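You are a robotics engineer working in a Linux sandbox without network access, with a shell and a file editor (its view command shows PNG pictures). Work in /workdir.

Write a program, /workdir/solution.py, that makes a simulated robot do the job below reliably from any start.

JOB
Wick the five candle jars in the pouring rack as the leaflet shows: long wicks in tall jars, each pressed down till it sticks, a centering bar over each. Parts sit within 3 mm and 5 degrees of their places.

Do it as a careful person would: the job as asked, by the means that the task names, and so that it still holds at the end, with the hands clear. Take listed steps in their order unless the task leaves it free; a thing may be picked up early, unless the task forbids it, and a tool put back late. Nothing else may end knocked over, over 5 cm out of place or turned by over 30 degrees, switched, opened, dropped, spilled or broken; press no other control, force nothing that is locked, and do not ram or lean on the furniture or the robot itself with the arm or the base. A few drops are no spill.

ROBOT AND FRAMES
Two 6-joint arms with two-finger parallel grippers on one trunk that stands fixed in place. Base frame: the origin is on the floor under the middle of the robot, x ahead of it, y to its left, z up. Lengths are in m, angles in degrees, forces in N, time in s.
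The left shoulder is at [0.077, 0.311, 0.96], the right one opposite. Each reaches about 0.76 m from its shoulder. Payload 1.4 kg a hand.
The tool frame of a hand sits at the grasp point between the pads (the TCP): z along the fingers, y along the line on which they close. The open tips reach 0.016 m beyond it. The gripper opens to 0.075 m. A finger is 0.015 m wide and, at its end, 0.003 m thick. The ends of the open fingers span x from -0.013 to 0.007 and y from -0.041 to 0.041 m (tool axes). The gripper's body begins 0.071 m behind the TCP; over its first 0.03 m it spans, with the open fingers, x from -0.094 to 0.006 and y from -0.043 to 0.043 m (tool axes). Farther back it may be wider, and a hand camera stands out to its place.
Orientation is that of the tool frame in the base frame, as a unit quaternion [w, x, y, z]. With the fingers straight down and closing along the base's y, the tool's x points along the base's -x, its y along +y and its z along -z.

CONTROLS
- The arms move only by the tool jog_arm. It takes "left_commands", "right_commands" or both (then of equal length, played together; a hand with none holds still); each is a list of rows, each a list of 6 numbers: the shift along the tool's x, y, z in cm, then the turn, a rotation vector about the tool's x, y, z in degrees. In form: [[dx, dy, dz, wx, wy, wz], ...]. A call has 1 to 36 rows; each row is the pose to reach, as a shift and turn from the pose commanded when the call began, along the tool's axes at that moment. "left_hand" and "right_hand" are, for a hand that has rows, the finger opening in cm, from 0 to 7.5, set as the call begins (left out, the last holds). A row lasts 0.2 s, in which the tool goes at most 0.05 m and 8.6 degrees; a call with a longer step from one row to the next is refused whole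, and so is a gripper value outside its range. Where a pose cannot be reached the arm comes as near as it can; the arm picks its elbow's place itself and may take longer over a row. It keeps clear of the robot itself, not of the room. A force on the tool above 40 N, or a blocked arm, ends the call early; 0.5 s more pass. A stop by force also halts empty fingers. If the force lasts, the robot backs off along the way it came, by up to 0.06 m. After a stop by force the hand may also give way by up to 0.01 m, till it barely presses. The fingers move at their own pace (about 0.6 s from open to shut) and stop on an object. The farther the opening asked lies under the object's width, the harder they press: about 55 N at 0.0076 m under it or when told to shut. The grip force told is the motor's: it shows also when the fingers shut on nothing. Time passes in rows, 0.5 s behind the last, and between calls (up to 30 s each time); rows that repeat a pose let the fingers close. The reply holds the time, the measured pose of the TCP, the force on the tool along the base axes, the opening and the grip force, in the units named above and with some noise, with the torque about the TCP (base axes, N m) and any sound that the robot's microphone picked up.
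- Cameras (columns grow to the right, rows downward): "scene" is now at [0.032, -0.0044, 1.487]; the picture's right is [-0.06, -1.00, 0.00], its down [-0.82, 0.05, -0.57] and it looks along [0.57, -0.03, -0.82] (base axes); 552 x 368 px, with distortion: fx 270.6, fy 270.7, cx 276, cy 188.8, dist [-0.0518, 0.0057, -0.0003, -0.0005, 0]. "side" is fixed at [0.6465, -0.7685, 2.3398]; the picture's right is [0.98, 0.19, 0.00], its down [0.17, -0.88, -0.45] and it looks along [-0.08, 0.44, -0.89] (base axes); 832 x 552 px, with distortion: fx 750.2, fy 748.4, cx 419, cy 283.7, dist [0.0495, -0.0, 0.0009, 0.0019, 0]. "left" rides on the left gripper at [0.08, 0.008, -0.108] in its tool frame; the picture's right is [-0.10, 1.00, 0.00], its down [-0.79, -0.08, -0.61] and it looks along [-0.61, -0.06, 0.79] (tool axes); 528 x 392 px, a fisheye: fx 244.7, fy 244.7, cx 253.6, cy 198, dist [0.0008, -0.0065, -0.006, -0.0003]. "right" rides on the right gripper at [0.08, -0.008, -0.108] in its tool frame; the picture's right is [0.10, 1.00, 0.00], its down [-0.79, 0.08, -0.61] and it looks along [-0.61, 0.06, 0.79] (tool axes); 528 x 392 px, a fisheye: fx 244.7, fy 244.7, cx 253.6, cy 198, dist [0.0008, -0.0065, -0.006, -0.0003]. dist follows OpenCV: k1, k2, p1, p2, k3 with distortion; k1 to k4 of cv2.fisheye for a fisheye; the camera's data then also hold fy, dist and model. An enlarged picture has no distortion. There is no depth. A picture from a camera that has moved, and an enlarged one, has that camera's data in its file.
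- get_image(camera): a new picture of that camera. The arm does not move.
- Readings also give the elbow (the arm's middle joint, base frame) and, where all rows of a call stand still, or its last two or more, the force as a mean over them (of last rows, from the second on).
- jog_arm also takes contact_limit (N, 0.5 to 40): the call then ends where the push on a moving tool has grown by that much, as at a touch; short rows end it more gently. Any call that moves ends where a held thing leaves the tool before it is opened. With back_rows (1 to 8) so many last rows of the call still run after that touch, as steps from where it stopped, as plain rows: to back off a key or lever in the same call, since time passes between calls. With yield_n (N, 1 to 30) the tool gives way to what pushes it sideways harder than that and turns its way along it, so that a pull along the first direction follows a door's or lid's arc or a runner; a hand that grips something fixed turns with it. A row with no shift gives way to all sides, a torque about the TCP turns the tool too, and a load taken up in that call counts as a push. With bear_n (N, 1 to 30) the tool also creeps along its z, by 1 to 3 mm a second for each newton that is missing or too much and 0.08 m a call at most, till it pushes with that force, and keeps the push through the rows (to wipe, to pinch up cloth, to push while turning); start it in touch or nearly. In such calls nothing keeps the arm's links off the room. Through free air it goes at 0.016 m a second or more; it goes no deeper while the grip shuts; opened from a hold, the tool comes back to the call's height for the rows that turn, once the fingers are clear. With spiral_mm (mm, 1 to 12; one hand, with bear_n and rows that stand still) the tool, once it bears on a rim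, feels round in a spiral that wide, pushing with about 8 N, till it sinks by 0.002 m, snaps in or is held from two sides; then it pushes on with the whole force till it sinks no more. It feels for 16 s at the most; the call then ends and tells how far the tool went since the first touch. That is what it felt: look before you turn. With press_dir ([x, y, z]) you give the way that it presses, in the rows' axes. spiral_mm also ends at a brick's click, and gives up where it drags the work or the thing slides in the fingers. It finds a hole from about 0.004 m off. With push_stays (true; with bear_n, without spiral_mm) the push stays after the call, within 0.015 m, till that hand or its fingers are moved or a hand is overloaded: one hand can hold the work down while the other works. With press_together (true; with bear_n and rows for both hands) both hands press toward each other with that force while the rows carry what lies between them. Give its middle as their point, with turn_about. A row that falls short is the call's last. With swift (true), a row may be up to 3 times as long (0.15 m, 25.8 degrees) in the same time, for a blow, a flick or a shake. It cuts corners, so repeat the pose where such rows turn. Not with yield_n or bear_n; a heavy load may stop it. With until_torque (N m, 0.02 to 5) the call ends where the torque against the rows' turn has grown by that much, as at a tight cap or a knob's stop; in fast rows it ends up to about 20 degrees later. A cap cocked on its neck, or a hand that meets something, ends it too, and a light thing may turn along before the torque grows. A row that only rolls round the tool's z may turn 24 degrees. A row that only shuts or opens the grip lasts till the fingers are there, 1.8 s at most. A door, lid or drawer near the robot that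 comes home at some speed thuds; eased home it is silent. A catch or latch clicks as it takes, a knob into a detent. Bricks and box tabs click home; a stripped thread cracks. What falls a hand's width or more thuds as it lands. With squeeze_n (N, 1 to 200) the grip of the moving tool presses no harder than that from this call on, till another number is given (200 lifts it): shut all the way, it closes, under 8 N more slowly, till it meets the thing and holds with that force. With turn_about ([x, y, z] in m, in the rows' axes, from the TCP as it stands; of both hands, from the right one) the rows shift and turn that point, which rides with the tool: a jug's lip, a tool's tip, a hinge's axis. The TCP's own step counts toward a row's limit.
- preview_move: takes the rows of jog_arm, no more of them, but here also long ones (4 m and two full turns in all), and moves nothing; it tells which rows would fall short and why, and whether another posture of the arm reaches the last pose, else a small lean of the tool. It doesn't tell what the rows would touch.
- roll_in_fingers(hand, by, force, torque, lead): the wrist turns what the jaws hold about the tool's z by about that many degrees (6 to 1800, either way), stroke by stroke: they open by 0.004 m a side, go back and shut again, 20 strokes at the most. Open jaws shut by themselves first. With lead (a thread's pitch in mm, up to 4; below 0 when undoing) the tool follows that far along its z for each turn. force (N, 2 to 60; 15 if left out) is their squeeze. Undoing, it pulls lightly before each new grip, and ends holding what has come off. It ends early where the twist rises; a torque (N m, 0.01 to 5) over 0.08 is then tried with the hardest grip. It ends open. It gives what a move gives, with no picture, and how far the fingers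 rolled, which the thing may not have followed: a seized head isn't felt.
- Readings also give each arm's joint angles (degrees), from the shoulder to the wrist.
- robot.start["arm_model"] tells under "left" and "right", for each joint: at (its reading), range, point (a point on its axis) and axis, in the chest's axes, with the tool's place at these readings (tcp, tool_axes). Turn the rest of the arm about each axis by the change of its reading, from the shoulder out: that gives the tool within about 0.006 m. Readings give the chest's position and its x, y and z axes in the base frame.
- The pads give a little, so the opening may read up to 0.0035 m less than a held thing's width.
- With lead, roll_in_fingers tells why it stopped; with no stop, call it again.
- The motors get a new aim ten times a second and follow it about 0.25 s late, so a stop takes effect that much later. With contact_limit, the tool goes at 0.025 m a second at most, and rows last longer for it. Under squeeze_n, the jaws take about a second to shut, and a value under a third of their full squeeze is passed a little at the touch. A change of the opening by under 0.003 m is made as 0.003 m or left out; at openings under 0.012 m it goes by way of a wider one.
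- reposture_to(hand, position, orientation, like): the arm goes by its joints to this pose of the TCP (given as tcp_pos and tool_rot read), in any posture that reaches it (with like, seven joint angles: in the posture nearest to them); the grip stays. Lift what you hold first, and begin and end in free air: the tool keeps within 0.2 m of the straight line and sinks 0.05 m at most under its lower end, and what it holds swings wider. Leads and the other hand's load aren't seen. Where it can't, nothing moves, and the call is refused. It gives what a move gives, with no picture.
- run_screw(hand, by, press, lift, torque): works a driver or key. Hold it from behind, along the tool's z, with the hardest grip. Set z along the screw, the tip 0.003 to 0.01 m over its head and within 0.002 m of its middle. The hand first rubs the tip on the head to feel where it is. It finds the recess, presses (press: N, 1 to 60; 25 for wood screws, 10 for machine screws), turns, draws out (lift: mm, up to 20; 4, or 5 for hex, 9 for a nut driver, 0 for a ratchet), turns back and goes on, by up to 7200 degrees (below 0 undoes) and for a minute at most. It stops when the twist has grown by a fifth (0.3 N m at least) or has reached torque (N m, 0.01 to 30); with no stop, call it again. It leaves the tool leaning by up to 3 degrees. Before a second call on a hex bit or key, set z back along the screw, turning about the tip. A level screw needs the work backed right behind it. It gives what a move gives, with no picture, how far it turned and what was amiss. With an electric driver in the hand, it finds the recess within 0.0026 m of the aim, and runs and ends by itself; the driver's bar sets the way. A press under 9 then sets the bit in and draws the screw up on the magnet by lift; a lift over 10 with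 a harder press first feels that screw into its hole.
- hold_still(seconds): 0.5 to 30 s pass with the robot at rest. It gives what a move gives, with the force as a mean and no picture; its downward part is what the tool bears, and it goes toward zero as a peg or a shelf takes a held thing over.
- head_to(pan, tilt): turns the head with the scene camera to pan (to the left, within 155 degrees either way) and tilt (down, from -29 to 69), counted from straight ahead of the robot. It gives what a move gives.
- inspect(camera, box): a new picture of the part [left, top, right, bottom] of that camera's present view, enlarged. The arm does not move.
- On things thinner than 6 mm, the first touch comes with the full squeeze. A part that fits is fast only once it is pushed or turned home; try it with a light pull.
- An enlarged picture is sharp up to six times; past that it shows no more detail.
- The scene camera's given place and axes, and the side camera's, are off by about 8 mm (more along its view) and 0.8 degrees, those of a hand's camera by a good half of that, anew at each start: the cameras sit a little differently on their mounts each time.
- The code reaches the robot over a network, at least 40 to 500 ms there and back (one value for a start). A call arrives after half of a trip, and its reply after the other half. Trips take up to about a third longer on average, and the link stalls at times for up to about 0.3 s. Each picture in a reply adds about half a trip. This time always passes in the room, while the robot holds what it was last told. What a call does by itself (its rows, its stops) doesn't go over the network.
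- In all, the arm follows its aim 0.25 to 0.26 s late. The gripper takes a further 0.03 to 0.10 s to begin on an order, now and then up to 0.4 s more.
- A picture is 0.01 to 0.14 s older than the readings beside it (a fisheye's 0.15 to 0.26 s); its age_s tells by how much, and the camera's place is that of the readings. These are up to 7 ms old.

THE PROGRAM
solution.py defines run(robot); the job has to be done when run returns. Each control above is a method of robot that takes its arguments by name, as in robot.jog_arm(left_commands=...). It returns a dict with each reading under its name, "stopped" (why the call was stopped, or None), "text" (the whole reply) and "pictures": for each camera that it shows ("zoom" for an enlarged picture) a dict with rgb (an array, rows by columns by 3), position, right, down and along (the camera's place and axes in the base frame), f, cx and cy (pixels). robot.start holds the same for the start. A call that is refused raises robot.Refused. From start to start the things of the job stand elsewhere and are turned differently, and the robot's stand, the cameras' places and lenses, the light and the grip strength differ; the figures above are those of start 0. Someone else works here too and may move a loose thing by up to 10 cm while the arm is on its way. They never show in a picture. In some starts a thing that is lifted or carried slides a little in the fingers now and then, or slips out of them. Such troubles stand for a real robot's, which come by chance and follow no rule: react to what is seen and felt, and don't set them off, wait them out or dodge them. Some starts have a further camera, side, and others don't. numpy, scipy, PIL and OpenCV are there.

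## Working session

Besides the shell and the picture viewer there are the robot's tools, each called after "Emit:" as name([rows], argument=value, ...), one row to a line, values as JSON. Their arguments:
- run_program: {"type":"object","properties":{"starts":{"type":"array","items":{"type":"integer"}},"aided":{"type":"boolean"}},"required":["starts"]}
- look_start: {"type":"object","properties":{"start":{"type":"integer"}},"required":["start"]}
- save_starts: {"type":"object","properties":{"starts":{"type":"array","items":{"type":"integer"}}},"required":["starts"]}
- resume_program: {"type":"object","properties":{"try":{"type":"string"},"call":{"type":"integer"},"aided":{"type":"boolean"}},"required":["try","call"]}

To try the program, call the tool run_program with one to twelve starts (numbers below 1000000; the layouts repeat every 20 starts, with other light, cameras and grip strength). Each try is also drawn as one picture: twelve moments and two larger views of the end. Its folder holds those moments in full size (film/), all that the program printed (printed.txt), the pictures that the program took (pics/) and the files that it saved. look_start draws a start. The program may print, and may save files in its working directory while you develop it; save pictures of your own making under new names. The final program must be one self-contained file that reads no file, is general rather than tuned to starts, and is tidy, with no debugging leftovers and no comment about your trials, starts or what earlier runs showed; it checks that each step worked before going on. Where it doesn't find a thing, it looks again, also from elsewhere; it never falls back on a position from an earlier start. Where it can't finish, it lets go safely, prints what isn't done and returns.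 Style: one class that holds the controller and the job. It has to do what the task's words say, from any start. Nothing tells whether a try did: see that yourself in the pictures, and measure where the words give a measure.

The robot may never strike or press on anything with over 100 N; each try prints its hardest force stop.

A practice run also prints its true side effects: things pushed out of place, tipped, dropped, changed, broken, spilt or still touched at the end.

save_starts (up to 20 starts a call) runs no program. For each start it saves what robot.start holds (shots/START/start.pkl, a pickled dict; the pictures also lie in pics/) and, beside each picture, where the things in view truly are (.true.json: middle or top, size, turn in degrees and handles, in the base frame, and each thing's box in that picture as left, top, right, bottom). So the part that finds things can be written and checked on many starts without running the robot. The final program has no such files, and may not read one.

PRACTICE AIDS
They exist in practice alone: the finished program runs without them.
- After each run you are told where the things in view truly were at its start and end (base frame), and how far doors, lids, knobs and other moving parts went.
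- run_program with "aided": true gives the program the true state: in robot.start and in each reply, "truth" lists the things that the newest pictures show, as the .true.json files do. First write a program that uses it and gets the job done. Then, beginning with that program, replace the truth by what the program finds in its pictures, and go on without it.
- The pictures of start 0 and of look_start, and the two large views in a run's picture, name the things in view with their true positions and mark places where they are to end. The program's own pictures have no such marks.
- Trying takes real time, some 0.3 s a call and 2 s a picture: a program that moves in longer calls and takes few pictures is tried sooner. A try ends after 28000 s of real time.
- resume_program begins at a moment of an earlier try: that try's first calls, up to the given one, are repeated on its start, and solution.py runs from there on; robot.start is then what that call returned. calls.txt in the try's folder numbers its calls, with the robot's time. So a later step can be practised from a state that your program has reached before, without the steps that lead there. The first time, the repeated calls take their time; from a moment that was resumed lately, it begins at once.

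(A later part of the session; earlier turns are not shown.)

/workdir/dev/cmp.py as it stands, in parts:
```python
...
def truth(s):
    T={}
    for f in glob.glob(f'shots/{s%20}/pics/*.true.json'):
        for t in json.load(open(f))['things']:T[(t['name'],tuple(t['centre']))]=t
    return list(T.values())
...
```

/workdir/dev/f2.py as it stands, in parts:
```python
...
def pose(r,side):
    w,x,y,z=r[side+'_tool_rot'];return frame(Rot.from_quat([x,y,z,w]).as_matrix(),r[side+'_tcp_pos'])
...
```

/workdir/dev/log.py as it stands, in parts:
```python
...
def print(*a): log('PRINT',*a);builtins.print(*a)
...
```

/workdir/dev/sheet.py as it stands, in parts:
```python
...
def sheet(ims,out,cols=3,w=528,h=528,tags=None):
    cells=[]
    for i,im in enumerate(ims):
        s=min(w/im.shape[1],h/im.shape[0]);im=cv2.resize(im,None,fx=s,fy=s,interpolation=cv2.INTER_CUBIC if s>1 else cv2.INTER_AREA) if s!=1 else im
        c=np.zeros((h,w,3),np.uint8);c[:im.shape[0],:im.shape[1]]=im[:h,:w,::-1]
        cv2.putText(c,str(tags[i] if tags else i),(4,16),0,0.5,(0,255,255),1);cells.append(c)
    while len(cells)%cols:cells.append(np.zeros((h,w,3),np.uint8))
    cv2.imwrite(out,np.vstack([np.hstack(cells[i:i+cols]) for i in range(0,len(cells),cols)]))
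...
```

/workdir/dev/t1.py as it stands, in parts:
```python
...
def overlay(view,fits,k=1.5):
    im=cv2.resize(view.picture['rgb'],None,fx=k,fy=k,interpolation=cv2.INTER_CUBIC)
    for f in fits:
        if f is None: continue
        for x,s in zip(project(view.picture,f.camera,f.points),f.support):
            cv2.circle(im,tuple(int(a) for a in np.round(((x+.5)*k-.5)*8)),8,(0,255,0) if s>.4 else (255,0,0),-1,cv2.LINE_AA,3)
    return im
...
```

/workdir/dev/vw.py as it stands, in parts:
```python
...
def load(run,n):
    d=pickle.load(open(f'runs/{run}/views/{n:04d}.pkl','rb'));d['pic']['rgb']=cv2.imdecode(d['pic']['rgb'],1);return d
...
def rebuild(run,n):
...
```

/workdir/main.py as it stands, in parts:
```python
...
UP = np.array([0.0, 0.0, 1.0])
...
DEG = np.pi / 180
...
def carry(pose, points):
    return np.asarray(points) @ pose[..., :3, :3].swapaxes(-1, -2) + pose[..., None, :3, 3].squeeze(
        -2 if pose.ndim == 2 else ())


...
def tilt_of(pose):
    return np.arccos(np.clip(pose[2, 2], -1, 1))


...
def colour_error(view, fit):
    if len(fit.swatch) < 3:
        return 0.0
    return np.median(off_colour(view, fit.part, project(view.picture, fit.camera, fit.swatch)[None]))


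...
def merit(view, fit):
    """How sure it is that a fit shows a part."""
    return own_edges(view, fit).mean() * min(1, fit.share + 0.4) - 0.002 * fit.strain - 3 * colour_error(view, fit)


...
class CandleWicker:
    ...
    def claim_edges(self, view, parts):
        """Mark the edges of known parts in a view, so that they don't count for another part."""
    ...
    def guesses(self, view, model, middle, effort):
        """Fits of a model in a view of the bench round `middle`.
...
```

View /workdir/v/a.png

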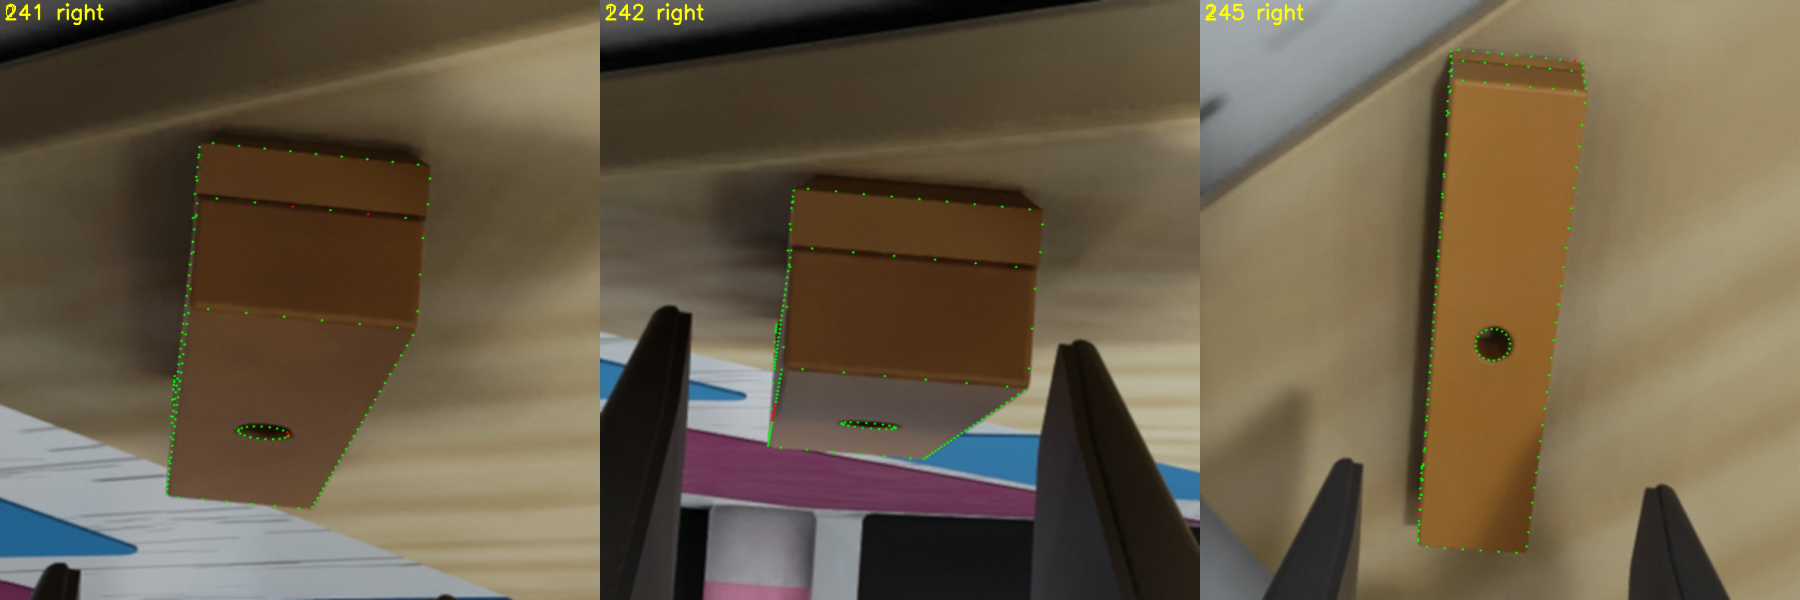

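```bash
cd /workdir && grep -nE -B1 "ENTER" runs/014_start11/out.txt | grep -vE "^--" | cut -c1-120 | paste - - | awk '{$1=$1};1' | tail -22; grep -n -E "^(FILL|FAILURE|  PLAN|  LOSE)" runs/014_start11/out.txt | tail -62 | cut -c1-210
```

```text
193- view 44 left f1316 grain 0.008 call 78 194: ENTER short jar 0.76 (502.5 388.3 749.9) t0.1 y-178.5
216- view 47 left f1270 grain 0.011 call 82 217: ENTER short jar 0.75 (278.1 385.7 750.0) t0.2 y-175.4
218- view 48 left f1288 grain 0.012 call 83 219: ENTER tall jar 0.61 (232.4 181.0 750.1) t0.2 y144.5
271- view 55 left f1343 grain 0.008 call 94 272: ENTER short wick 0.77 (293.5 119.7 749.9) t0.0 y134.5
886- view 110 left f997 grain 0.015 call 352 887: ENTER tall jar 0.83 (256.6 248.5 750.0) t0.1 y-137.6
2336- view 236 left f1250 grain 0.008 call 970 2337: ENTER tall wick 0.57 (570.6 12.8 748.2) t82.9 y82.0
2351- view 245 left f1048 grain 0.011 call 980 2352: ENTER short wick 0.54 (164.4 311.1 739.0) t1.5 y-178.2
3054- view 292 right f944 grain 0.013 call 1285 3055: ENTER tall wick 0.62 (201.3 -20.5 760.2) t97.6 y87.2
3154- view 325 right f1309 grain 0.017 call 1323 3155: ENTER tall wick 0.55 (159.6 -214.6 745.7) t10.1 y112.9
3164- view 328 left f1383 grain 0.011 call 1328 3165: ENTER bar 0.53 (413.9 533.8 747.7) t90.4 y90.0
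3207- view 345 right f1278 grain 0.014 call 1347 3208: ENTER bar 0.83 (361.3 -277.3 750.0) t0.0 y45.5
3210- view 347 right f1018 grain 0.013 call 1349 3211: ENTER tall wick 0.72 (211.8 -360.4 742.1) t98.0 y2.1
3266- view 362 left f1001 grain 0.009 call 1369 3267: ENTER tall wick 0.55 (152.1 432.5 747.7) t95.9 y-89.6
3268- view 363 left f993 grain 0.010 call 1370 3269: ENTER tall wick 0.59 (168.2 362.0 740.3) t5.9 y-49.6
3271- view 365 left f1010 grain 0.009 call 1372 3272: ENTER tall wick 0.56 (167.1 398.2 749.6) t6.4 y57.0
3357- view 391 right f1047 grain 0.022 call 1403 3358: ENTER short wick 0.54 (159.1 -245.8 741.0) t4.1 y-148.2
3359- view 392 right f1002 grain 0.019 call 1404 3360: ENTER short wick 0.56 (154.9 -105.8 743.7) t91.1 y82.7
3440- view 419 right f982 grain 0.017 call 1434 3441: ENTER tall wick 0.64 (164.9 -181.8 786.2) t8.5 y151.6
3443- view 421 right f1543 grain 0.017 call 1436 3444: ENTER tall wick 0.53 (172.1 72.2 790.3) t12.7 y125.6
3497- view 438 right f924 grain 0.013 call 1455 3498: ENTER short wick 0.54 (153.0 -370.2 770.2) t2.9 y-161.8
3499- view 439 right f873 grain 0.014 call 1456 3500: ENTER tall wick 0.53 (154.1 -391.3 787.7) t9.4 y-105.4
3503- view 442 right f1006 grain 0.012 call 1459 3504: ENTER tall wick 0.57 (156.5 -259.2 785.5) t15.7 y98.7
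3524:  PLAN right tall wick at (153.7 -266.7 790.8) t21.4 y98.9 cost 3.0 width 3 tool (150.6 -298.8 871.7) head55 lean11 side11 stop (263.8 84.2 750.0) t0.0 y0.0 6s
3547:FAILURE ('wick', 2) RuntimeError("the right hand doesn't get to its place") align:1133 < pick:1754 < fill:1987 < work:2082
3553:FILL wick 2 [5139s t2233]
3554:  PLAN right tall wick at (153.6 -266.4 791.1) t21.8 y99.0 cost 3.7 width 3 tool (152.0 -298.6 872.1) head25 lean28 side19 stop (263.8 84.2 750.0) t0.0 y0.0 6s
3580:  PLAN right tall wick at (156.1 -267.0 790.0) t19.7 y98.9 cost 2.6 width 3 tool (164.8 -290.9 871.5) head-109 lean6 side-11 stop (263.8 84.2 750.0) t0.0 y0.0 6s
3589:  LOSE short wick [5177s t2265]
3590:FAILURE ('wick', 2) RuntimeError('the short wick is not where it was') pick:1748 < fill:1987 < work:2082
3596:FILL wick 2 [5179s t2270]
3597:  PLAN right tall wick at (155.0 -193.2 790.1) t4.7 y151.5 cost 2.5 width 3 tool (161.7 -201.0 875.6) head151 lean-4 side-2 stop (263.8 84.2 750.0) t0.0 y0.0 5s
3610:  PLAN right tall wick at (156.5 -198.2 784.7) t21.4 y151.8 cost 2.6 width 3 tool (180.7 -209.8 865.7) head-28 lean11 side-1 stop (263.8 84.2 750.0) t0.0 y0.0 6s
3619:  LOSE tall wick [5219s t2309]
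3620:FAILURE ('wick', 2) RuntimeError('the tall wick is not where it was') pick:1748 < fill:1987 < work:2082
3626:FILL wick 2 [5221s t2313]
3627:  PLAN right bar at (261.2 -278.0 749.8) t3.7 y33.4 cost 2.5 width 16 tool (260.2 -280.1 768.7) head33 lean0 side4 stop (263.8 107.5 750.0) t0.0 y0.0 7s
3736:FAILURE ('wick', 2) RuntimeError('no hand can bring a short wick to its place') plan_move:1693 < fill:1986 < work:2082
3742:FILL wick 2 [5363s t2386]
3743:FAILURE ('wick', 2) RuntimeError('no hand can bring a short wick to its place') plan_move:1693 < fill:1986 < work:2082
3746:FILL wick 2 [5371s t2386]
3747:FAILURE ('wick', 2) RuntimeError('no hand can bring a short wick to its place') plan_move:1693 < fill:1986 < work:2082
3750:FILL wick 4 [5378s t2386]
3751:FAILURE ('wick', 4) RuntimeError('no hand can bring a short wick to its place') plan_move:1693 < fill:1986 < work:2082
3754:FILL wick 4 [5385s t2386]
3755:FAILURE ('wick', 4) RuntimeError('no hand can bring a short wick to its place') plan_move:1693 < fill:1986 < work:2082
3758:FILL wick 4 [5393s t2386]
3759:FAILURE ('wick', 4) RuntimeError('no hand can bring a short wick to its place') plan_move:1693 < fill:1986 < work:2082
3762:FILL wick 4 [5400s t2386]
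3763:FAILURE ('wick', 4) RuntimeError('no hand can bring a short wick to its place') plan_move:1693 < fill:1986 < work:2082
3766:FILL wick 4 [5407s t2386]
3767:FAILURE ('wick', 4) RuntimeError('no hand can bring a short wick to its place') plan_move:1693 < fill:1986 < work:2082
3770:FILL wick 4 [5414s t2386]
3771:FAILURE ('wick', 4) RuntimeError('no hand can bring a short wick to its place') plan_move:1693 < fill:1986 < work:2082
3774:FILL wick 4 [5421s t2386]
3775:FAILURE ('wick', 4) RuntimeError('no hand can bring a short wick to its place') plan_move:1693 < fill:1986 < work:2082
3778:FILL wick 1 [5429s t2386]
3779:  PLAN right tall wick at (291.6 9.6 750.0) t0.5 y145.4 cost 0.2 width 3 tool (288.7 11.6 836.5) head-35 lean10 side0  2s
4007:FILL wick 3 [5786s t2534]
4008:  PLAN left tall wick at (291.9 -46.0 750.2) t0.2 y55.7 cost 0.2 width 3 tool (289.0 -46.3 836.7) head11 lean10 side-0  1s
4347:FAILURE ('wick', 3) RuntimeError("the tall wick doesn't sit well") insert:1958 < fill:1989 < work:2082
4365:FILL wick 3 [6323s t2739]
4366:  PLAN left tall wick at (167.4 68.9 789.8) t12.7 y125.6 cost 0.2 width 3 tool (181.6 54.1 873.9) head-175 lean3 side-11  1s
4374:FAILURE ('wick', 3) RuntimeError('the right arm was stopped: stopped in row 17 (right hand): the force on the tool passed its limit at 44 N (the readings are from after the stop) (hand on the other arm); t
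4378:FILL wick 3 [6329s t2748]
4379:  PLAN left tall wick at (167.4 68.9 789.8) t12.7 y125.6 cost 0.3 width 3 tool (177.2 51.7 874.1) head51 lean7 side12  1s
4397:  LOSE tall wick [6342s t2760]
4398:FAILURE ('wick', 3) RuntimeError('the tall wick is not where it was') pick:1748 < fill:1987 < work:2082
4405:FILL wick 3 [6344s t2766]
4406:  PLAN left tall wick at (491.5 81.2 745.6) t4.1 y125.9 cost 2.6 width 3 tool (485.9 74.6 830.2) head6 lean-16 side4  1s
4436:FAILURE ('wick', 3) RuntimeError("the left hand doesn't get to its place") align:1133 < pick:1754 < fill:1987 < work:2082
4443:FILL wick 3 [6357s t2781]
4444:  PLAN left tall wick at (493.6 78.0 751.3) t2.5 y125.8 cost 3.0 width 3 tool (486.1 77.9 835.9) head-24 lean-16 side2  1s
4472:FAILURE ('wick', 3) RuntimeError("the left hand doesn't get to its place") align:1133 < pick:1754 < fill:1987 < work:2082
4479:FILL wick 3 [6368s t2794]
4480:  PLAN left tall wick at (494.3 82.4 749.1) t3.8 y125.7 cost 2.8 width 3 tool (483.3 79.7 831.0) head6 lean-44 side1  1s
4508:FAILURE ('wick', 3) RuntimeError("the left hand doesn't get to its place") align:1133 < pick:1754 < fill:1987 < work:2082
4515:FILL wick 3 [6378s t2807]
4516:  PLAN right tall wick at (149.5 -392.9 789.1) t9.7 y-105.4 cost 1.9 width 3 tool (149.5 -383.6 871.8) head45 lean-26 side-5  1s
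4528:  LOSE tall wick [6388s t2815]
4529:FAILURE ('wick', 3) RuntimeError('the tall wick is not where it was') pick:1748 < fill:1987 < work:2082
4533:FILL bar 1 [6388s t2815]
4534:  PLAN right bar at (423.1 -265.7 750.2) t0.1 y90.4 cost 0.5 width 66 tool (419.4 -265.7 768.8) head0 lean-10 side-0  1s
4876:FILL jar 0 [6603s t2964]
4877:  PLAN right short jar at (457.7 -124.6 765.3) t19.1 y67.1 cost 0.6 width 50 tool (444.4 -135.7 806.6) head64 lean-6 side-10  0s
```

```bash
cd /workdir && sed -n 4347,4376p runs/014_start11/out.txt | cut -c1-230; grep -n "look_over" runs/014_start11/out.txt | sed -n 18,60p | cut -c1-70 | paste - - -; python3 dev/vw.py 014_start11 236 292 347 419 421 442
```

```text
FAILURE ('wick', 3) RuntimeError("the tall wick doesn't sit well") insert:1958 < fill:1989 < work:2082
PRINT the tall wick doesn't sit well
CHECKPOINT 1829 call 1829
  BACK_OFF left [6316s t2730]
    jog left n4  t2735 at (488.7 132.2 920.3) lag (0.1 -0.9 -2.2) (-0.3 0.2 -0.0) F (5.1 -0.9 0.0) w 0.017 
      err (-1.2 11.1 -1.7) (1.6 0.2 -0.1) push trim (-1.2 11.9 0.0)
CHECK_STATION 3 [6318s t2735]
  CONFIRM  1 [6318s t2735]
  TRAVEL left (436.1 37.4 940.3) head45 lean-30 side0 [6318s t2735]
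    jog left n10  t2738 at (437.3 37.2 938.2) lag (0.7 -0.4 -2.2) (-0.4 0.3 0.2) F (2.2 -1.8 0.0) w 0.017 
    jog left n1 {'left_hand': 7.5} t2739 at (437.6 37.8 939.8) lag (0.8 0.3 -0.1) (0.1 -0.1 0.2) F (-0.5 1.6 0.0) w 0.075 
    view 484 left f767 grain 0.014 call 1833
  look_over left (490.0 103.1 758.4) 
      rack: True q0.71/s3/v0.20 q0.72/s0/v0.20 d (-0.2 -0.2 -0.0) (0.0 -0.0 -0.1) now (477.5 25.4 750.2) t0.1 y80.8
      tall jar: True q0.79/s3/v0.78 d (-0.1 -0.1 -0.2) (-0.0 -0.0 -0.0) now (489.9 102.9 758.3) t0.1 y35.6
  -> confirm [ True  True]
  SITS tall jar 3 True [0.45 0.17]
  -> check_station True
FILL wick 3 [6323s t2739]
  PLAN left tall wick at (167.4 68.9 789.8) t12.7 y125.6 cost 0.2 width 3 tool (181.6 54.1 873.9) head-175 lean3 side-11  1s
  PICK  [6324s t2739]
    jog left n1 {'left_hand': 1.7000000000000002} t2744 at (439.2 38.2 939.7) lag (1.8 0.1 -0.5) (-0.0 -0.2 0.2) F (-4.4 3.3 -2.1) w 0.0172 
  TRAVEL left (182.4 45.7 918.1) head-175 lean3 side-11 [6327s t2744]
  PARK right [6327s t2744]
  TRAVEL right (290.0 -440.0 970.0) head-20 lean-0 side0 [6327s t2744]
    jog right n22  t2748 at (353.1 -190.1 981.7) lag (67.9 258.7 12.3) (17.5 -14.3 29.4) F (0.8 0.1 1.1) w 0.0749 STOPPED stopped in row 17 (right hand): the force on the tool passed its limit at 44 N (the readings are from after 
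       TEXT stops so far: 1, the hardest at 44 N | stopped in row 17 (right hand): the force on the tool passed its limit at 44 N (the readings are from after the stop) (hand on the other arm); the commanded pose is now the measur
FAILURE ('wick', 3) RuntimeError('the right arm was stopped: stopped in row 17 (right hand): the force on the tool passed its limit at 44 N (the readings are from after the stop) (hand on the other arm); the commanded pose is now 
PRINT the right arm was stopped: stopped in row 17 (right hand): the force on the tool passed its limit at 44 N (the readings are from after the stop) (hand on the other arm); the commanded pose is now the measured one
CHECKPOINT 1835 call 1835
1719:  look_over right (453.0 -129.3 757.3) 	2029:  look_over right (453.9 -129.8 757.8) 	2200:  look_over right (453.3 -128.5 757.8) 
2256:  look_over left (251.6 97.1 750.0) 	2276:  look_over left (253.6 135.9 750.0) 	2303:  look_over right (253.6 -84.1 750.0) 
2331:  look_over left (483.6 135.9 750.0) 	2343:  look_over left (253.6 355.9 750.0) 	2990:  look_over left (371.5 12.6 750.0) 
3018:  look_over right (483.6 -84.1 750.0) 	3041:  look_over right (253.6 -84.1 750.0) 	3062:  look_over left (483.6 135.9 750.0) 
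3086:  look_over left (253.6 135.9 750.0) 	3112:  look_over right (483.6 -304.1 750.0) 	3131:  look_over right (253.6 -304.1 750.0) 
3162:  look_over left (483.6 355.9 750.0) 	3174:  look_over left (253.6 355.9 750.0) 	3189:  look_over right (363.7 -278.3 750.0) 
3217:  look_over left (573.5 13.2 750.0) 	3229:  look_over left (413.9 533.8 750.0) 	3235:  look_over right (483.6 -84.1 750.0) 
3251:  look_over left (253.6 355.9 750.0) 	3279:  look_over right (253.6 -304.1 750.0) 	3300:  look_over right (483.6 -304.1 750.0) 
3314:  look_over left (483.6 135.9 750.0) 	3332:  look_over right (253.6 -84.1 750.0) 	3367:  look_over left (253.6 135.9 750.0) 
3399:  look_over left (483.6 355.9 750.0) 	3414:  look_over left (152.1 432.5 750.0) none	3415:  look_over right (152.1 432.5 750.0) none
3417:  look_over left (167.0 398.2 750.0) none	3418:  look_over right (167.0 398.2 750.0) none	3423:  look_over right (208.3 -19.6 750.0) 
3450:  look_over right (483.6 -84.1 750.0) 	3474:  look_over right (253.6 -304.1 750.0) 	4359:  look_over left (490.0 103.1 758.4) 
4804:  look_over right (452.9 -128.2 758.6) 	4819:  look_over right (465.0 -50.3 819.1) 	4841:  look_over left (477.8 25.9 758.2) 
4855:  look_over left (490.1 103.3 758.2) 	4869:  look_over left (502.4 180.5 758.4) 	5069:  look_over right (453.0 -128.2 758.2) 
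5081:  look_over right (464.8 -50.5 819.2) 		
```

View /workdir/v/a.png

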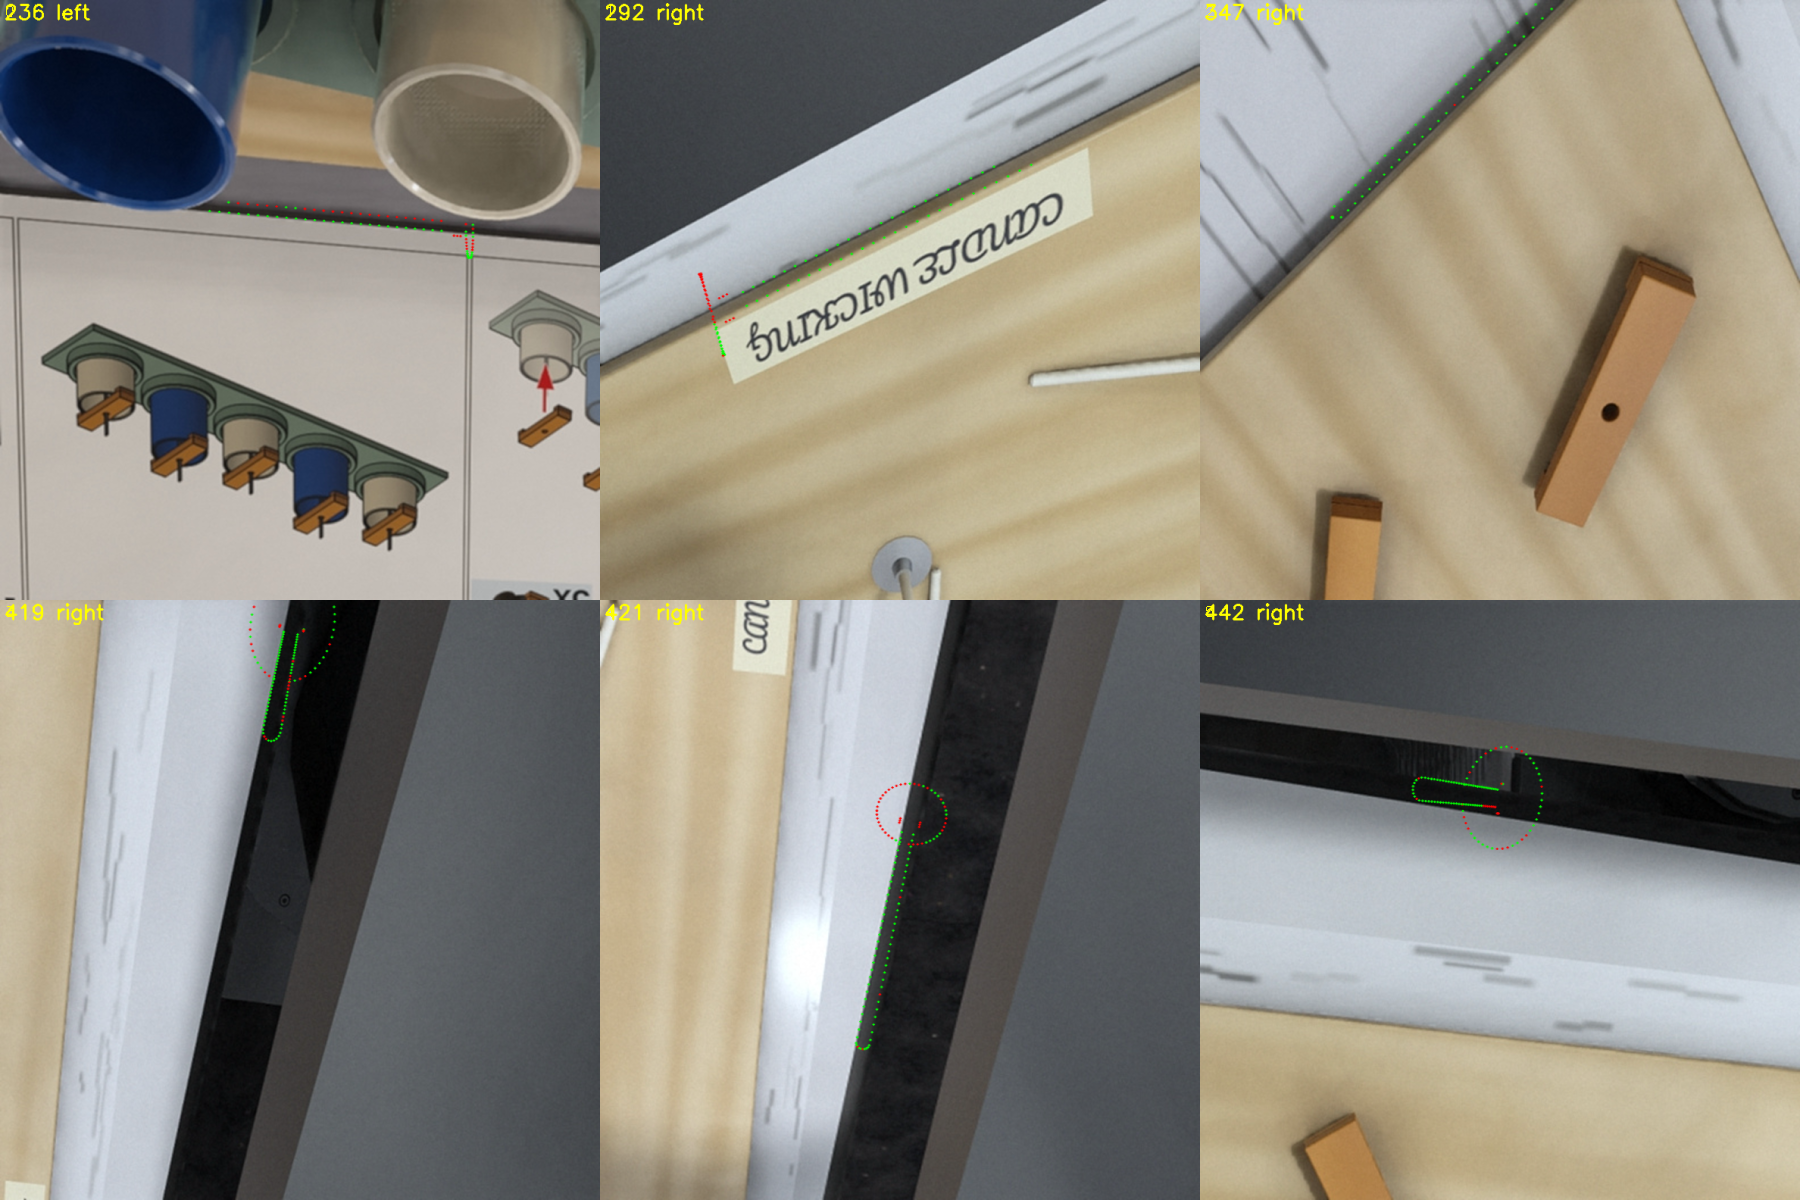

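```bash
cd /workdir && cat dev/t13.py; grep -n -B1 "look_over" runs/014_start11/out.txt | grep -vE "^--" | cut -c1-70 | paste - - | awk '{$1=$1};1' | sed -n 20,52p | awk '{print $3,$4,$5,$13,$14,$15}' | paste - - - ; python3 - <<'EOF'
import pickle
f=open('/workdir/runs/014_start11/truth.pkl','rb');last={}
while True:
    try:n,T=pickle.load(f)
    except EOFError:break
    for t in T:
        if 'wick' in t['name'] and t['tilt']>20:
            k=(t['name'],tuple(round(x,2) for x in t['centre']))
            if k not in last:last[k]=1;print(n,t)
EOF
```

```text
# stage-1 recall on saved tile views
from vw import *
import glob,cmp
effort=int(sys.argv[1])
for run in sys.argv[2:]:
    T=cmp.truth(int(run.split('start')[1]));seen={i:[] for i,t in enumerate(T) if 'rack' not in t['name']};false=[];t0=time.time()
    for f in sorted(glob.glob(f'runs/{run}/views/*.pkl')):
        n=int(f[-8:-4])
        if n<20 or load(run,n)['note'] is None:continue
        w,v,d=rebuild(run,n);w.parts=[w.rack,w.board];w.claim_edges(v,w.parts)
        best={}
        for k in KINDS:
            for mdl in w.models[k]:
                for fit in w.guesses(v,mdl,d['note'],effort):
                    c=carry(fit.pose,UP*mdl.height/2);i=min(seen,key=lambda i:np.linalg.norm(c-T[i]['centre']));t=T[i];q=merit(v,fit)
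                    if k in t['name'] and np.linalg.norm(c-t['centre'])<.025:best[i]=max(best.get(i,0),q)
                    elif q>.4:false.append(f"{n}:{mdl.name}/t{tilt_of(fit.pose)/DEG:.0f}/{q:.2f}/d{np.linalg.norm(c-t['centre'])*1000:.0f}")
        for i in best:seen[i].append(best[i])
    print('==',run,f'{time.time()-t0:.0f}s')
    print(' | '.join(f"{T[i]['name'][0]}{T[i]['name'].split()[-1][0]}{'T%d'%T[i]['tilt'] if T[i]['tilt'] else ''} "+' '.join(f'{q*100:.0f}' for q in seen[i]) for i in sorted(seen,key=lambda i:T[i]['name'][::-1])))
    print('false',' '.join(false))
203 right f732 (453.3 -128.5 757.8)	207 left f267 (251.6 97.1 750.0)	214 left f283 (253.6 135.9 750.0)
224 right f251 (253.6 -84.1 750.0)	234 left f354 (483.6 135.9 750.0)	238 left f281 (253.6 355.9 750.0)
277 left f352 (371.5 12.6 750.0)	283 right f281 (483.6 -84.1 750.0)	289 right f277 (253.6 -84.1 750.0)
295 left f357 (483.6 135.9 750.0)	303 left f282 (253.6 135.9 750.0)	313 right f282 (483.6 -304.1 750.0)
317 right f277 (253.6 -304.1 750.0)	327 left f292 (483.6 355.9 750.0)	333 left f269 (253.6 355.9 750.0)
340 right f323 (363.7 -278.3 750.0)	349 left f348 (573.5 13.2 750.0)	352 left f352 (413.9 533.8 750.0)
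353 right f336 (483.6 -84.1 750.0)	357 left f268 (253.6 355.9 750.0)	368 right f293 (253.6 -304.1 750.0)
376 right f276 (483.6 -304.1 750.0)	380 left f352 (483.6 135.9 750.0)	384 right f276 (253.6 -84.1 750.0)
395 left f292 (253.6 135.9 750.0)	406 left f284 (483.6 355.9 750.0)	(152.1 432.5 750.0) (152.1 432.5 750.0)
right (152.1 432.5 ['short wick'] 2	left (167.0 398.2 750.0) none 	412 right f348 (208.3 -19.6 750.0)
423 right f342 (483.6 -84.1 750.0)	431 right f327 (253.6 -304.1 750.0)	484 left f767 (490.0 103.1 758.4)
672 {'name': 'short wick', 'centre': [0.446, -0.097, 0.793], 'size': [0.018, 0.018, 0.074], 'yaw': 19.0, 'tilt': 58, 'foot_top_z': [0.763, 0.822]}
672 {'name': 'short wick', 'centre': [0.45, -0.118, 0.823], 'size': [0.018, 0.018, 0.074], 'yaw': -22.0, 'tilt': 62, 'foot_top_z': [0.796, 0.85]}
675 {'name': 'short wick', 'centre': [0.45, -0.112, 0.801], 'size': [0.018, 0.018, 0.074], 'yaw': 11.0, 'tilt': 36, 'foot_top_z': [0.764, 0.839]}
675 {'name': 'short wick', 'centre': [0.448, -0.117, 0.88], 'size': [0.018, 0.018, 0.074], 'yaw': -23.0, 'tilt': 63, 'foot_top_z': [0.853, 0.906]}
681 {'name': 'short wick', 'centre': [0.299, 0.08, 0.821], 'size': [0.018, 0.018, 0.074], 'yaw': -147.0, 'tilt': 61, 'foot_top_z': [0.794, 0.849]}
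683 {'name': 'short wick', 'centre': [0.297, 0.079, 0.837], 'size': [0.018, 0.018, 0.074], 'yaw': -147.0, 'tilt': 61, 'foot_top_z': [0.809, 0.864]}
685 {'name': 'short wick', 'centre': [0.293, 0.088, 0.819], 'size': [0.018, 0.018, 0.074], 'yaw': -118.0, 'tilt': 61, 'foot_top_z': [0.791, 0.847]}
687 {'name': 'short wick', 'centre': [0.291, 0.086, 0.835], 'size': [0.018, 0.018, 0.074], 'yaw': -118.0, 'tilt': 60, 'foot_top_z': [0.807, 0.863]}
689 {'name': 'short wick', 'centre': [0.283, 0.096, 0.818], 'size': [0.018, 0.018, 0.074], 'yaw': -73.0, 'tilt': 61, 'foot_top_z': [0.791, 0.846]}
691 {'name': 'short wick', 'centre': [0.281, 0.094, 0.835], 'size': [0.018, 0.018, 0.074], 'yaw': -74.0, 'tilt': 61, 'foot_top_z': [0.807, 0.863]}
712 {'name': 'short wick', 'centre': [0.277, 0.082, 0.755], 'size': [0.018, 0.018, 0.074], 'yaw': 16.0, 'tilt': 96, 'foot_top_z': [0.741, 0.769]}
730 {'name': 'short wick', 'centre': [0.448, -0.11, 0.874], 'size': [0.018, 0.018, 0.074], 'yaw': 11.0, 'tilt': 36, 'foot_top_z': [0.837, 0.912]}
1043 {'name': 'short wick', 'centre': [0.464, -0.127, 0.83], 'size': [0.018, 0.018, 0.074], 'yaw': -18.0, 'tilt': 22, 'foot_top_z': [0.791, 0.869]}
1058 {'name': 'short wick', 'centre': [0.466, -0.135, 0.834], 'size': [0.018, 0.018, 0.074], 'yaw': -14.0, 'tilt': 23, 'foot_top_z': [0.795, 0.872]}
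1086 {'name': 'short wick', 'centre': [0.482, -0.134, 0.8], 'size': [0.018, 0.018, 0.074], 'yaw': -31.0, 'tilt': 32, 'foot_top_z': [0.763, 0.837]}
1123 {'name': 'short wick', 'centre': [0.446, -0.137, 0.824], 'size': [0.018, 0.018, 0.074], 'yaw': -17.0, 'tilt': 31, 'foot_top_z': [0.787, 0.861]}
1164 {'name': 'short wick', 'centre': [0.448, -0.135, 0.827], 'size': [0.018, 0.018, 0.074], 'yaw': -13.0, 'tilt': 31, 'foot_top_z': [0.79, 0.864]}
1215 {'name': 'short wick', 'centre': [0.454, -0.136, 0.837], 'size': [0.018, 0.018, 0.074], 'yaw': -15.0, 'tilt': 31, 'foot_top_z': [0.8, 0.873]}
1218 {'name': 'short wick', 'centre': [0.452, -0.137, 0.898], 'size': [0.018, 0.018, 0.074], 'yaw': -15.0, 'tilt': 31, 'foot_top_z': [0.861, 0.934]}
1218 {'name': 'short wick', 'centre': [0.439, -0.144, 0.803], 'size': [0.018, 0.018, 0.074], 'yaw': -33.0, 'tilt': 33, 'foot_top_z': [0.765, 0.84]}
1222 {'name': 'short wick', 'centre': [0.266, 0.069, 0.841], 'size': [0.018, 0.018, 0.074], 'yaw': 10.0, 'tilt': 30, 'foot_top_z': [0.805, 0.878]}
1224 {'name': 'short wick', 'centre': [0.266, 0.067, 0.864], 'size': [0.018, 0.018, 0.074], 'yaw': 10.0, 'tilt': 30, 'foot_top_z': [0.827, 0.9]}
1226 {'name': 'short wick', 'centre': [0.281, 0.063, 0.837], 'size': [0.018, 0.018, 0.074], 'yaw': 70.0, 'tilt': 30, 'foot_top_z': [0.8, 0.874]}
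1228 {'name': 'short wick', 'centre': [0.28, 0.061, 0.857], 'size': [0.018, 0.018, 0.074], 'yaw': 70.0, 'tilt': 29, 'foot_top_z': [0.82, 0.894]}
1230 {'name': 'short wick', 'centre': [0.376, 0.002, 0.833], 'size': [0.018, 0.018, 0.074], 'yaw': -4.0, 'tilt': 30, 'foot_top_z': [0.796, 0.87]}
1232 {'name': 'short wick', 'centre': [0.375, 0.0, 0.854], 'size': [0.018, 0.018, 0.074], 'yaw': -4.0, 'tilt': 29, 'foot_top_z': [0.817, 0.891]}
1255 {'name': 'short wick', 'centre': [0.346, 0.005, 0.755], 'size': [0.018, 0.018, 0.074], 'yaw': 109.0, 'tilt': 96, 'foot_top_z': [0.741, 0.769]}
1561 {'name': 'short wick', 'centre': [0.441, -0.148, 0.802], 'size': [0.018, 0.018, 0.074], 'yaw': -35.0, 'tilt': 33, 'foot_top_z': [0.765, 0.84]}
1561 {'name': 'short wick', 'centre': [0.279, 0.089, 0.755], 'size': [0.018, 0.018, 0.074], 'yaw': 17.0, 'tilt': 96, 'foot_top_z': [0.741, 0.769]}
1665 {'name': 'short wick', 'centre': [0.345, 0.005, 0.755], 'size': [0.018, 0.018, 0.074], 'yaw': 109.0, 'tilt': 96, 'foot_top_z': [0.741, 0.769]}
1991 {'name': 'short wick', 'centre': [0.439, -0.15, 0.828], 'size': [0.018, 0.018, 0.074], 'yaw': -37.0, 'tilt': 29, 'foot_top_z': [0.791, 0.866]}
```

```bash
cd /workdir && export OMP_NUM_THREADS=1 && cat > dev/t15.py <<'EOF'
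from vw import *
run='014_start11';ims=[]
for n in map(int,sys.argv[1:]):
    w,v,d=rebuild(run,n);w.parts=[p for p in w.parts if p.kind!='wick' or p.parent is not None or (tilt_of(p.pose)<.03 and p.pose[2,3]>.746)];w.claim_edges(v,w.parts);t0=time.time()
    fits=w.guesses(v,w.models['wick'][0],d['note'],1)
    print(n,f'{time.time()-t0:.0f}s')
    for f in sorted(fits,key=lambda f:-merit(v,f)):
        c=carry(f.pose,UP*.037);dist=min(np.linalg.norm(c[:2]-t) for t in([.332,.009],[.264,.088]))
        print('   ',c*1000,f't{tilt_of(f.pose)/DEG:.0f} q{f.quality:.2f} m{merit(v,f):.2f} s{f.strain:.0f} sh{f.share:.2f} col{colour_error(v,f):.2f}','<<<' if dist<.02 else '')
    ims.append(overlay(v,fits,1.5))
sheet(ims,'v/a.png',2,900,900)
EOF
python3 dev/t15.py 289 303 395 277
```

```text
289 7s
    [ 187.82 -208.02  744.79] t100 q0.49 m0.48 s3 sh1.00 col0.00 
    [204.81  15.05 749.83] t98 q0.62 m0.48 s1 sh0.93 col0.00 
    [ 186.99 -236.73  747.55] t93 q0.41 m0.40 s5 sh1.00 col0.00 
    [ 185.65 -263.01  752.58] t90 q0.41 m0.39 s7 sh1.00 col0.00 
    [213.51 -19.36 789.42] t5 q0.29 m0.28 s3 sh1.00 col0.00 
303 6s
    [183.98 255.74 752.51] t92 q0.49 m0.47 s7 sh1.00 col0.00 
    [183.85 303.3  751.82] t87 q0.51 m0.44 s9 sh1.00 col0.00 
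    [181.62 291.84 759.26] t89 q0.50 m0.42 s19 sh1.00 col0.00 
    [411.73 301.18 754.5 ] t96 q0.27 m0.25 s0 sh0.53 col0.00 
    [293.02   9.16 785.63] t1 q0.71 m0.02 s14 sh0.68 col0.00 
395 7s
    [163.74  40.01 779.78] t4 q0.59 m0.58 s1 sh1.00 col0.00 
    [222.56  67.35 792.52] t16 q0.59 m0.55 s10 sh1.00 col0.00 
    [157.69  95.66 775.19] t3 q0.53 m0.50 s16 sh1.00 col0.00 
    [168.36  49.11 748.62] t87 q0.49 m0.49 s3 sh1.00 col0.00 
    [173.8   60.15 778.66] t1 q0.49 m0.49 s1 sh1.00 col0.00 
    [170.8   60.71 758.07] t90 q0.49 m0.48 s9 sh1.00 col0.00 
    [169.23  -7.76 756.25] t89 q0.50 m0.47 s12 sh1.00 col0.00 
    [160.33 119.52 775.63] t1 q0.46 m0.46 s0 sh1.00 col0.00 
    [148.55   8.56 776.8 ] t0 q0.45 m0.44 s3 sh1.00 col0.00 
    [164.16 235.11 776.91] t3 q0.44 m0.43 s1 sh1.00 col0.00 
    [172.29 174.59 745.55] t95 q0.38 m0.37 s4 sh1.00 col0.00 
277 6s
    [481.24  14.62 753.51] t97 q0.75 m0.58 s2 sh0.42 col0.00 
    [213.04  29.85 744.5 ] t94 q0.56 m0.55 s4 sh0.65 col0.00 
    [465.73 119.23 753.7 ] t97 q0.41 m0.38 s5 sh0.66 col0.00 
    [208.68 -34.2  753.68] t96 q0.39 m0.35 s6 sh1.00 col0.00 
    [455.54  93.7  786.09] t1 q0.47 m0.31 s10 sh0.76 col0.00 
    [498.13  31.15 786.43] t0 q0.41 m0.18 s6 sh0.25 col0.00 
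    [366.42  -5.26 787.1 ] t1 q0.35 m0.15 s2 sh1.00 col0.07 
    [471.91 170.76 786.95] t1 q0.34 m0.11 s14 sh0.64 col0.00 
    [435.12 -42.04 786.59] t2 q0.53 m0.02 s13 sh0.63 col0.00 
    [482.09 -25.93 786.48] t2 q0.54 m0.01 s11 sh0.44 col0.00 
```

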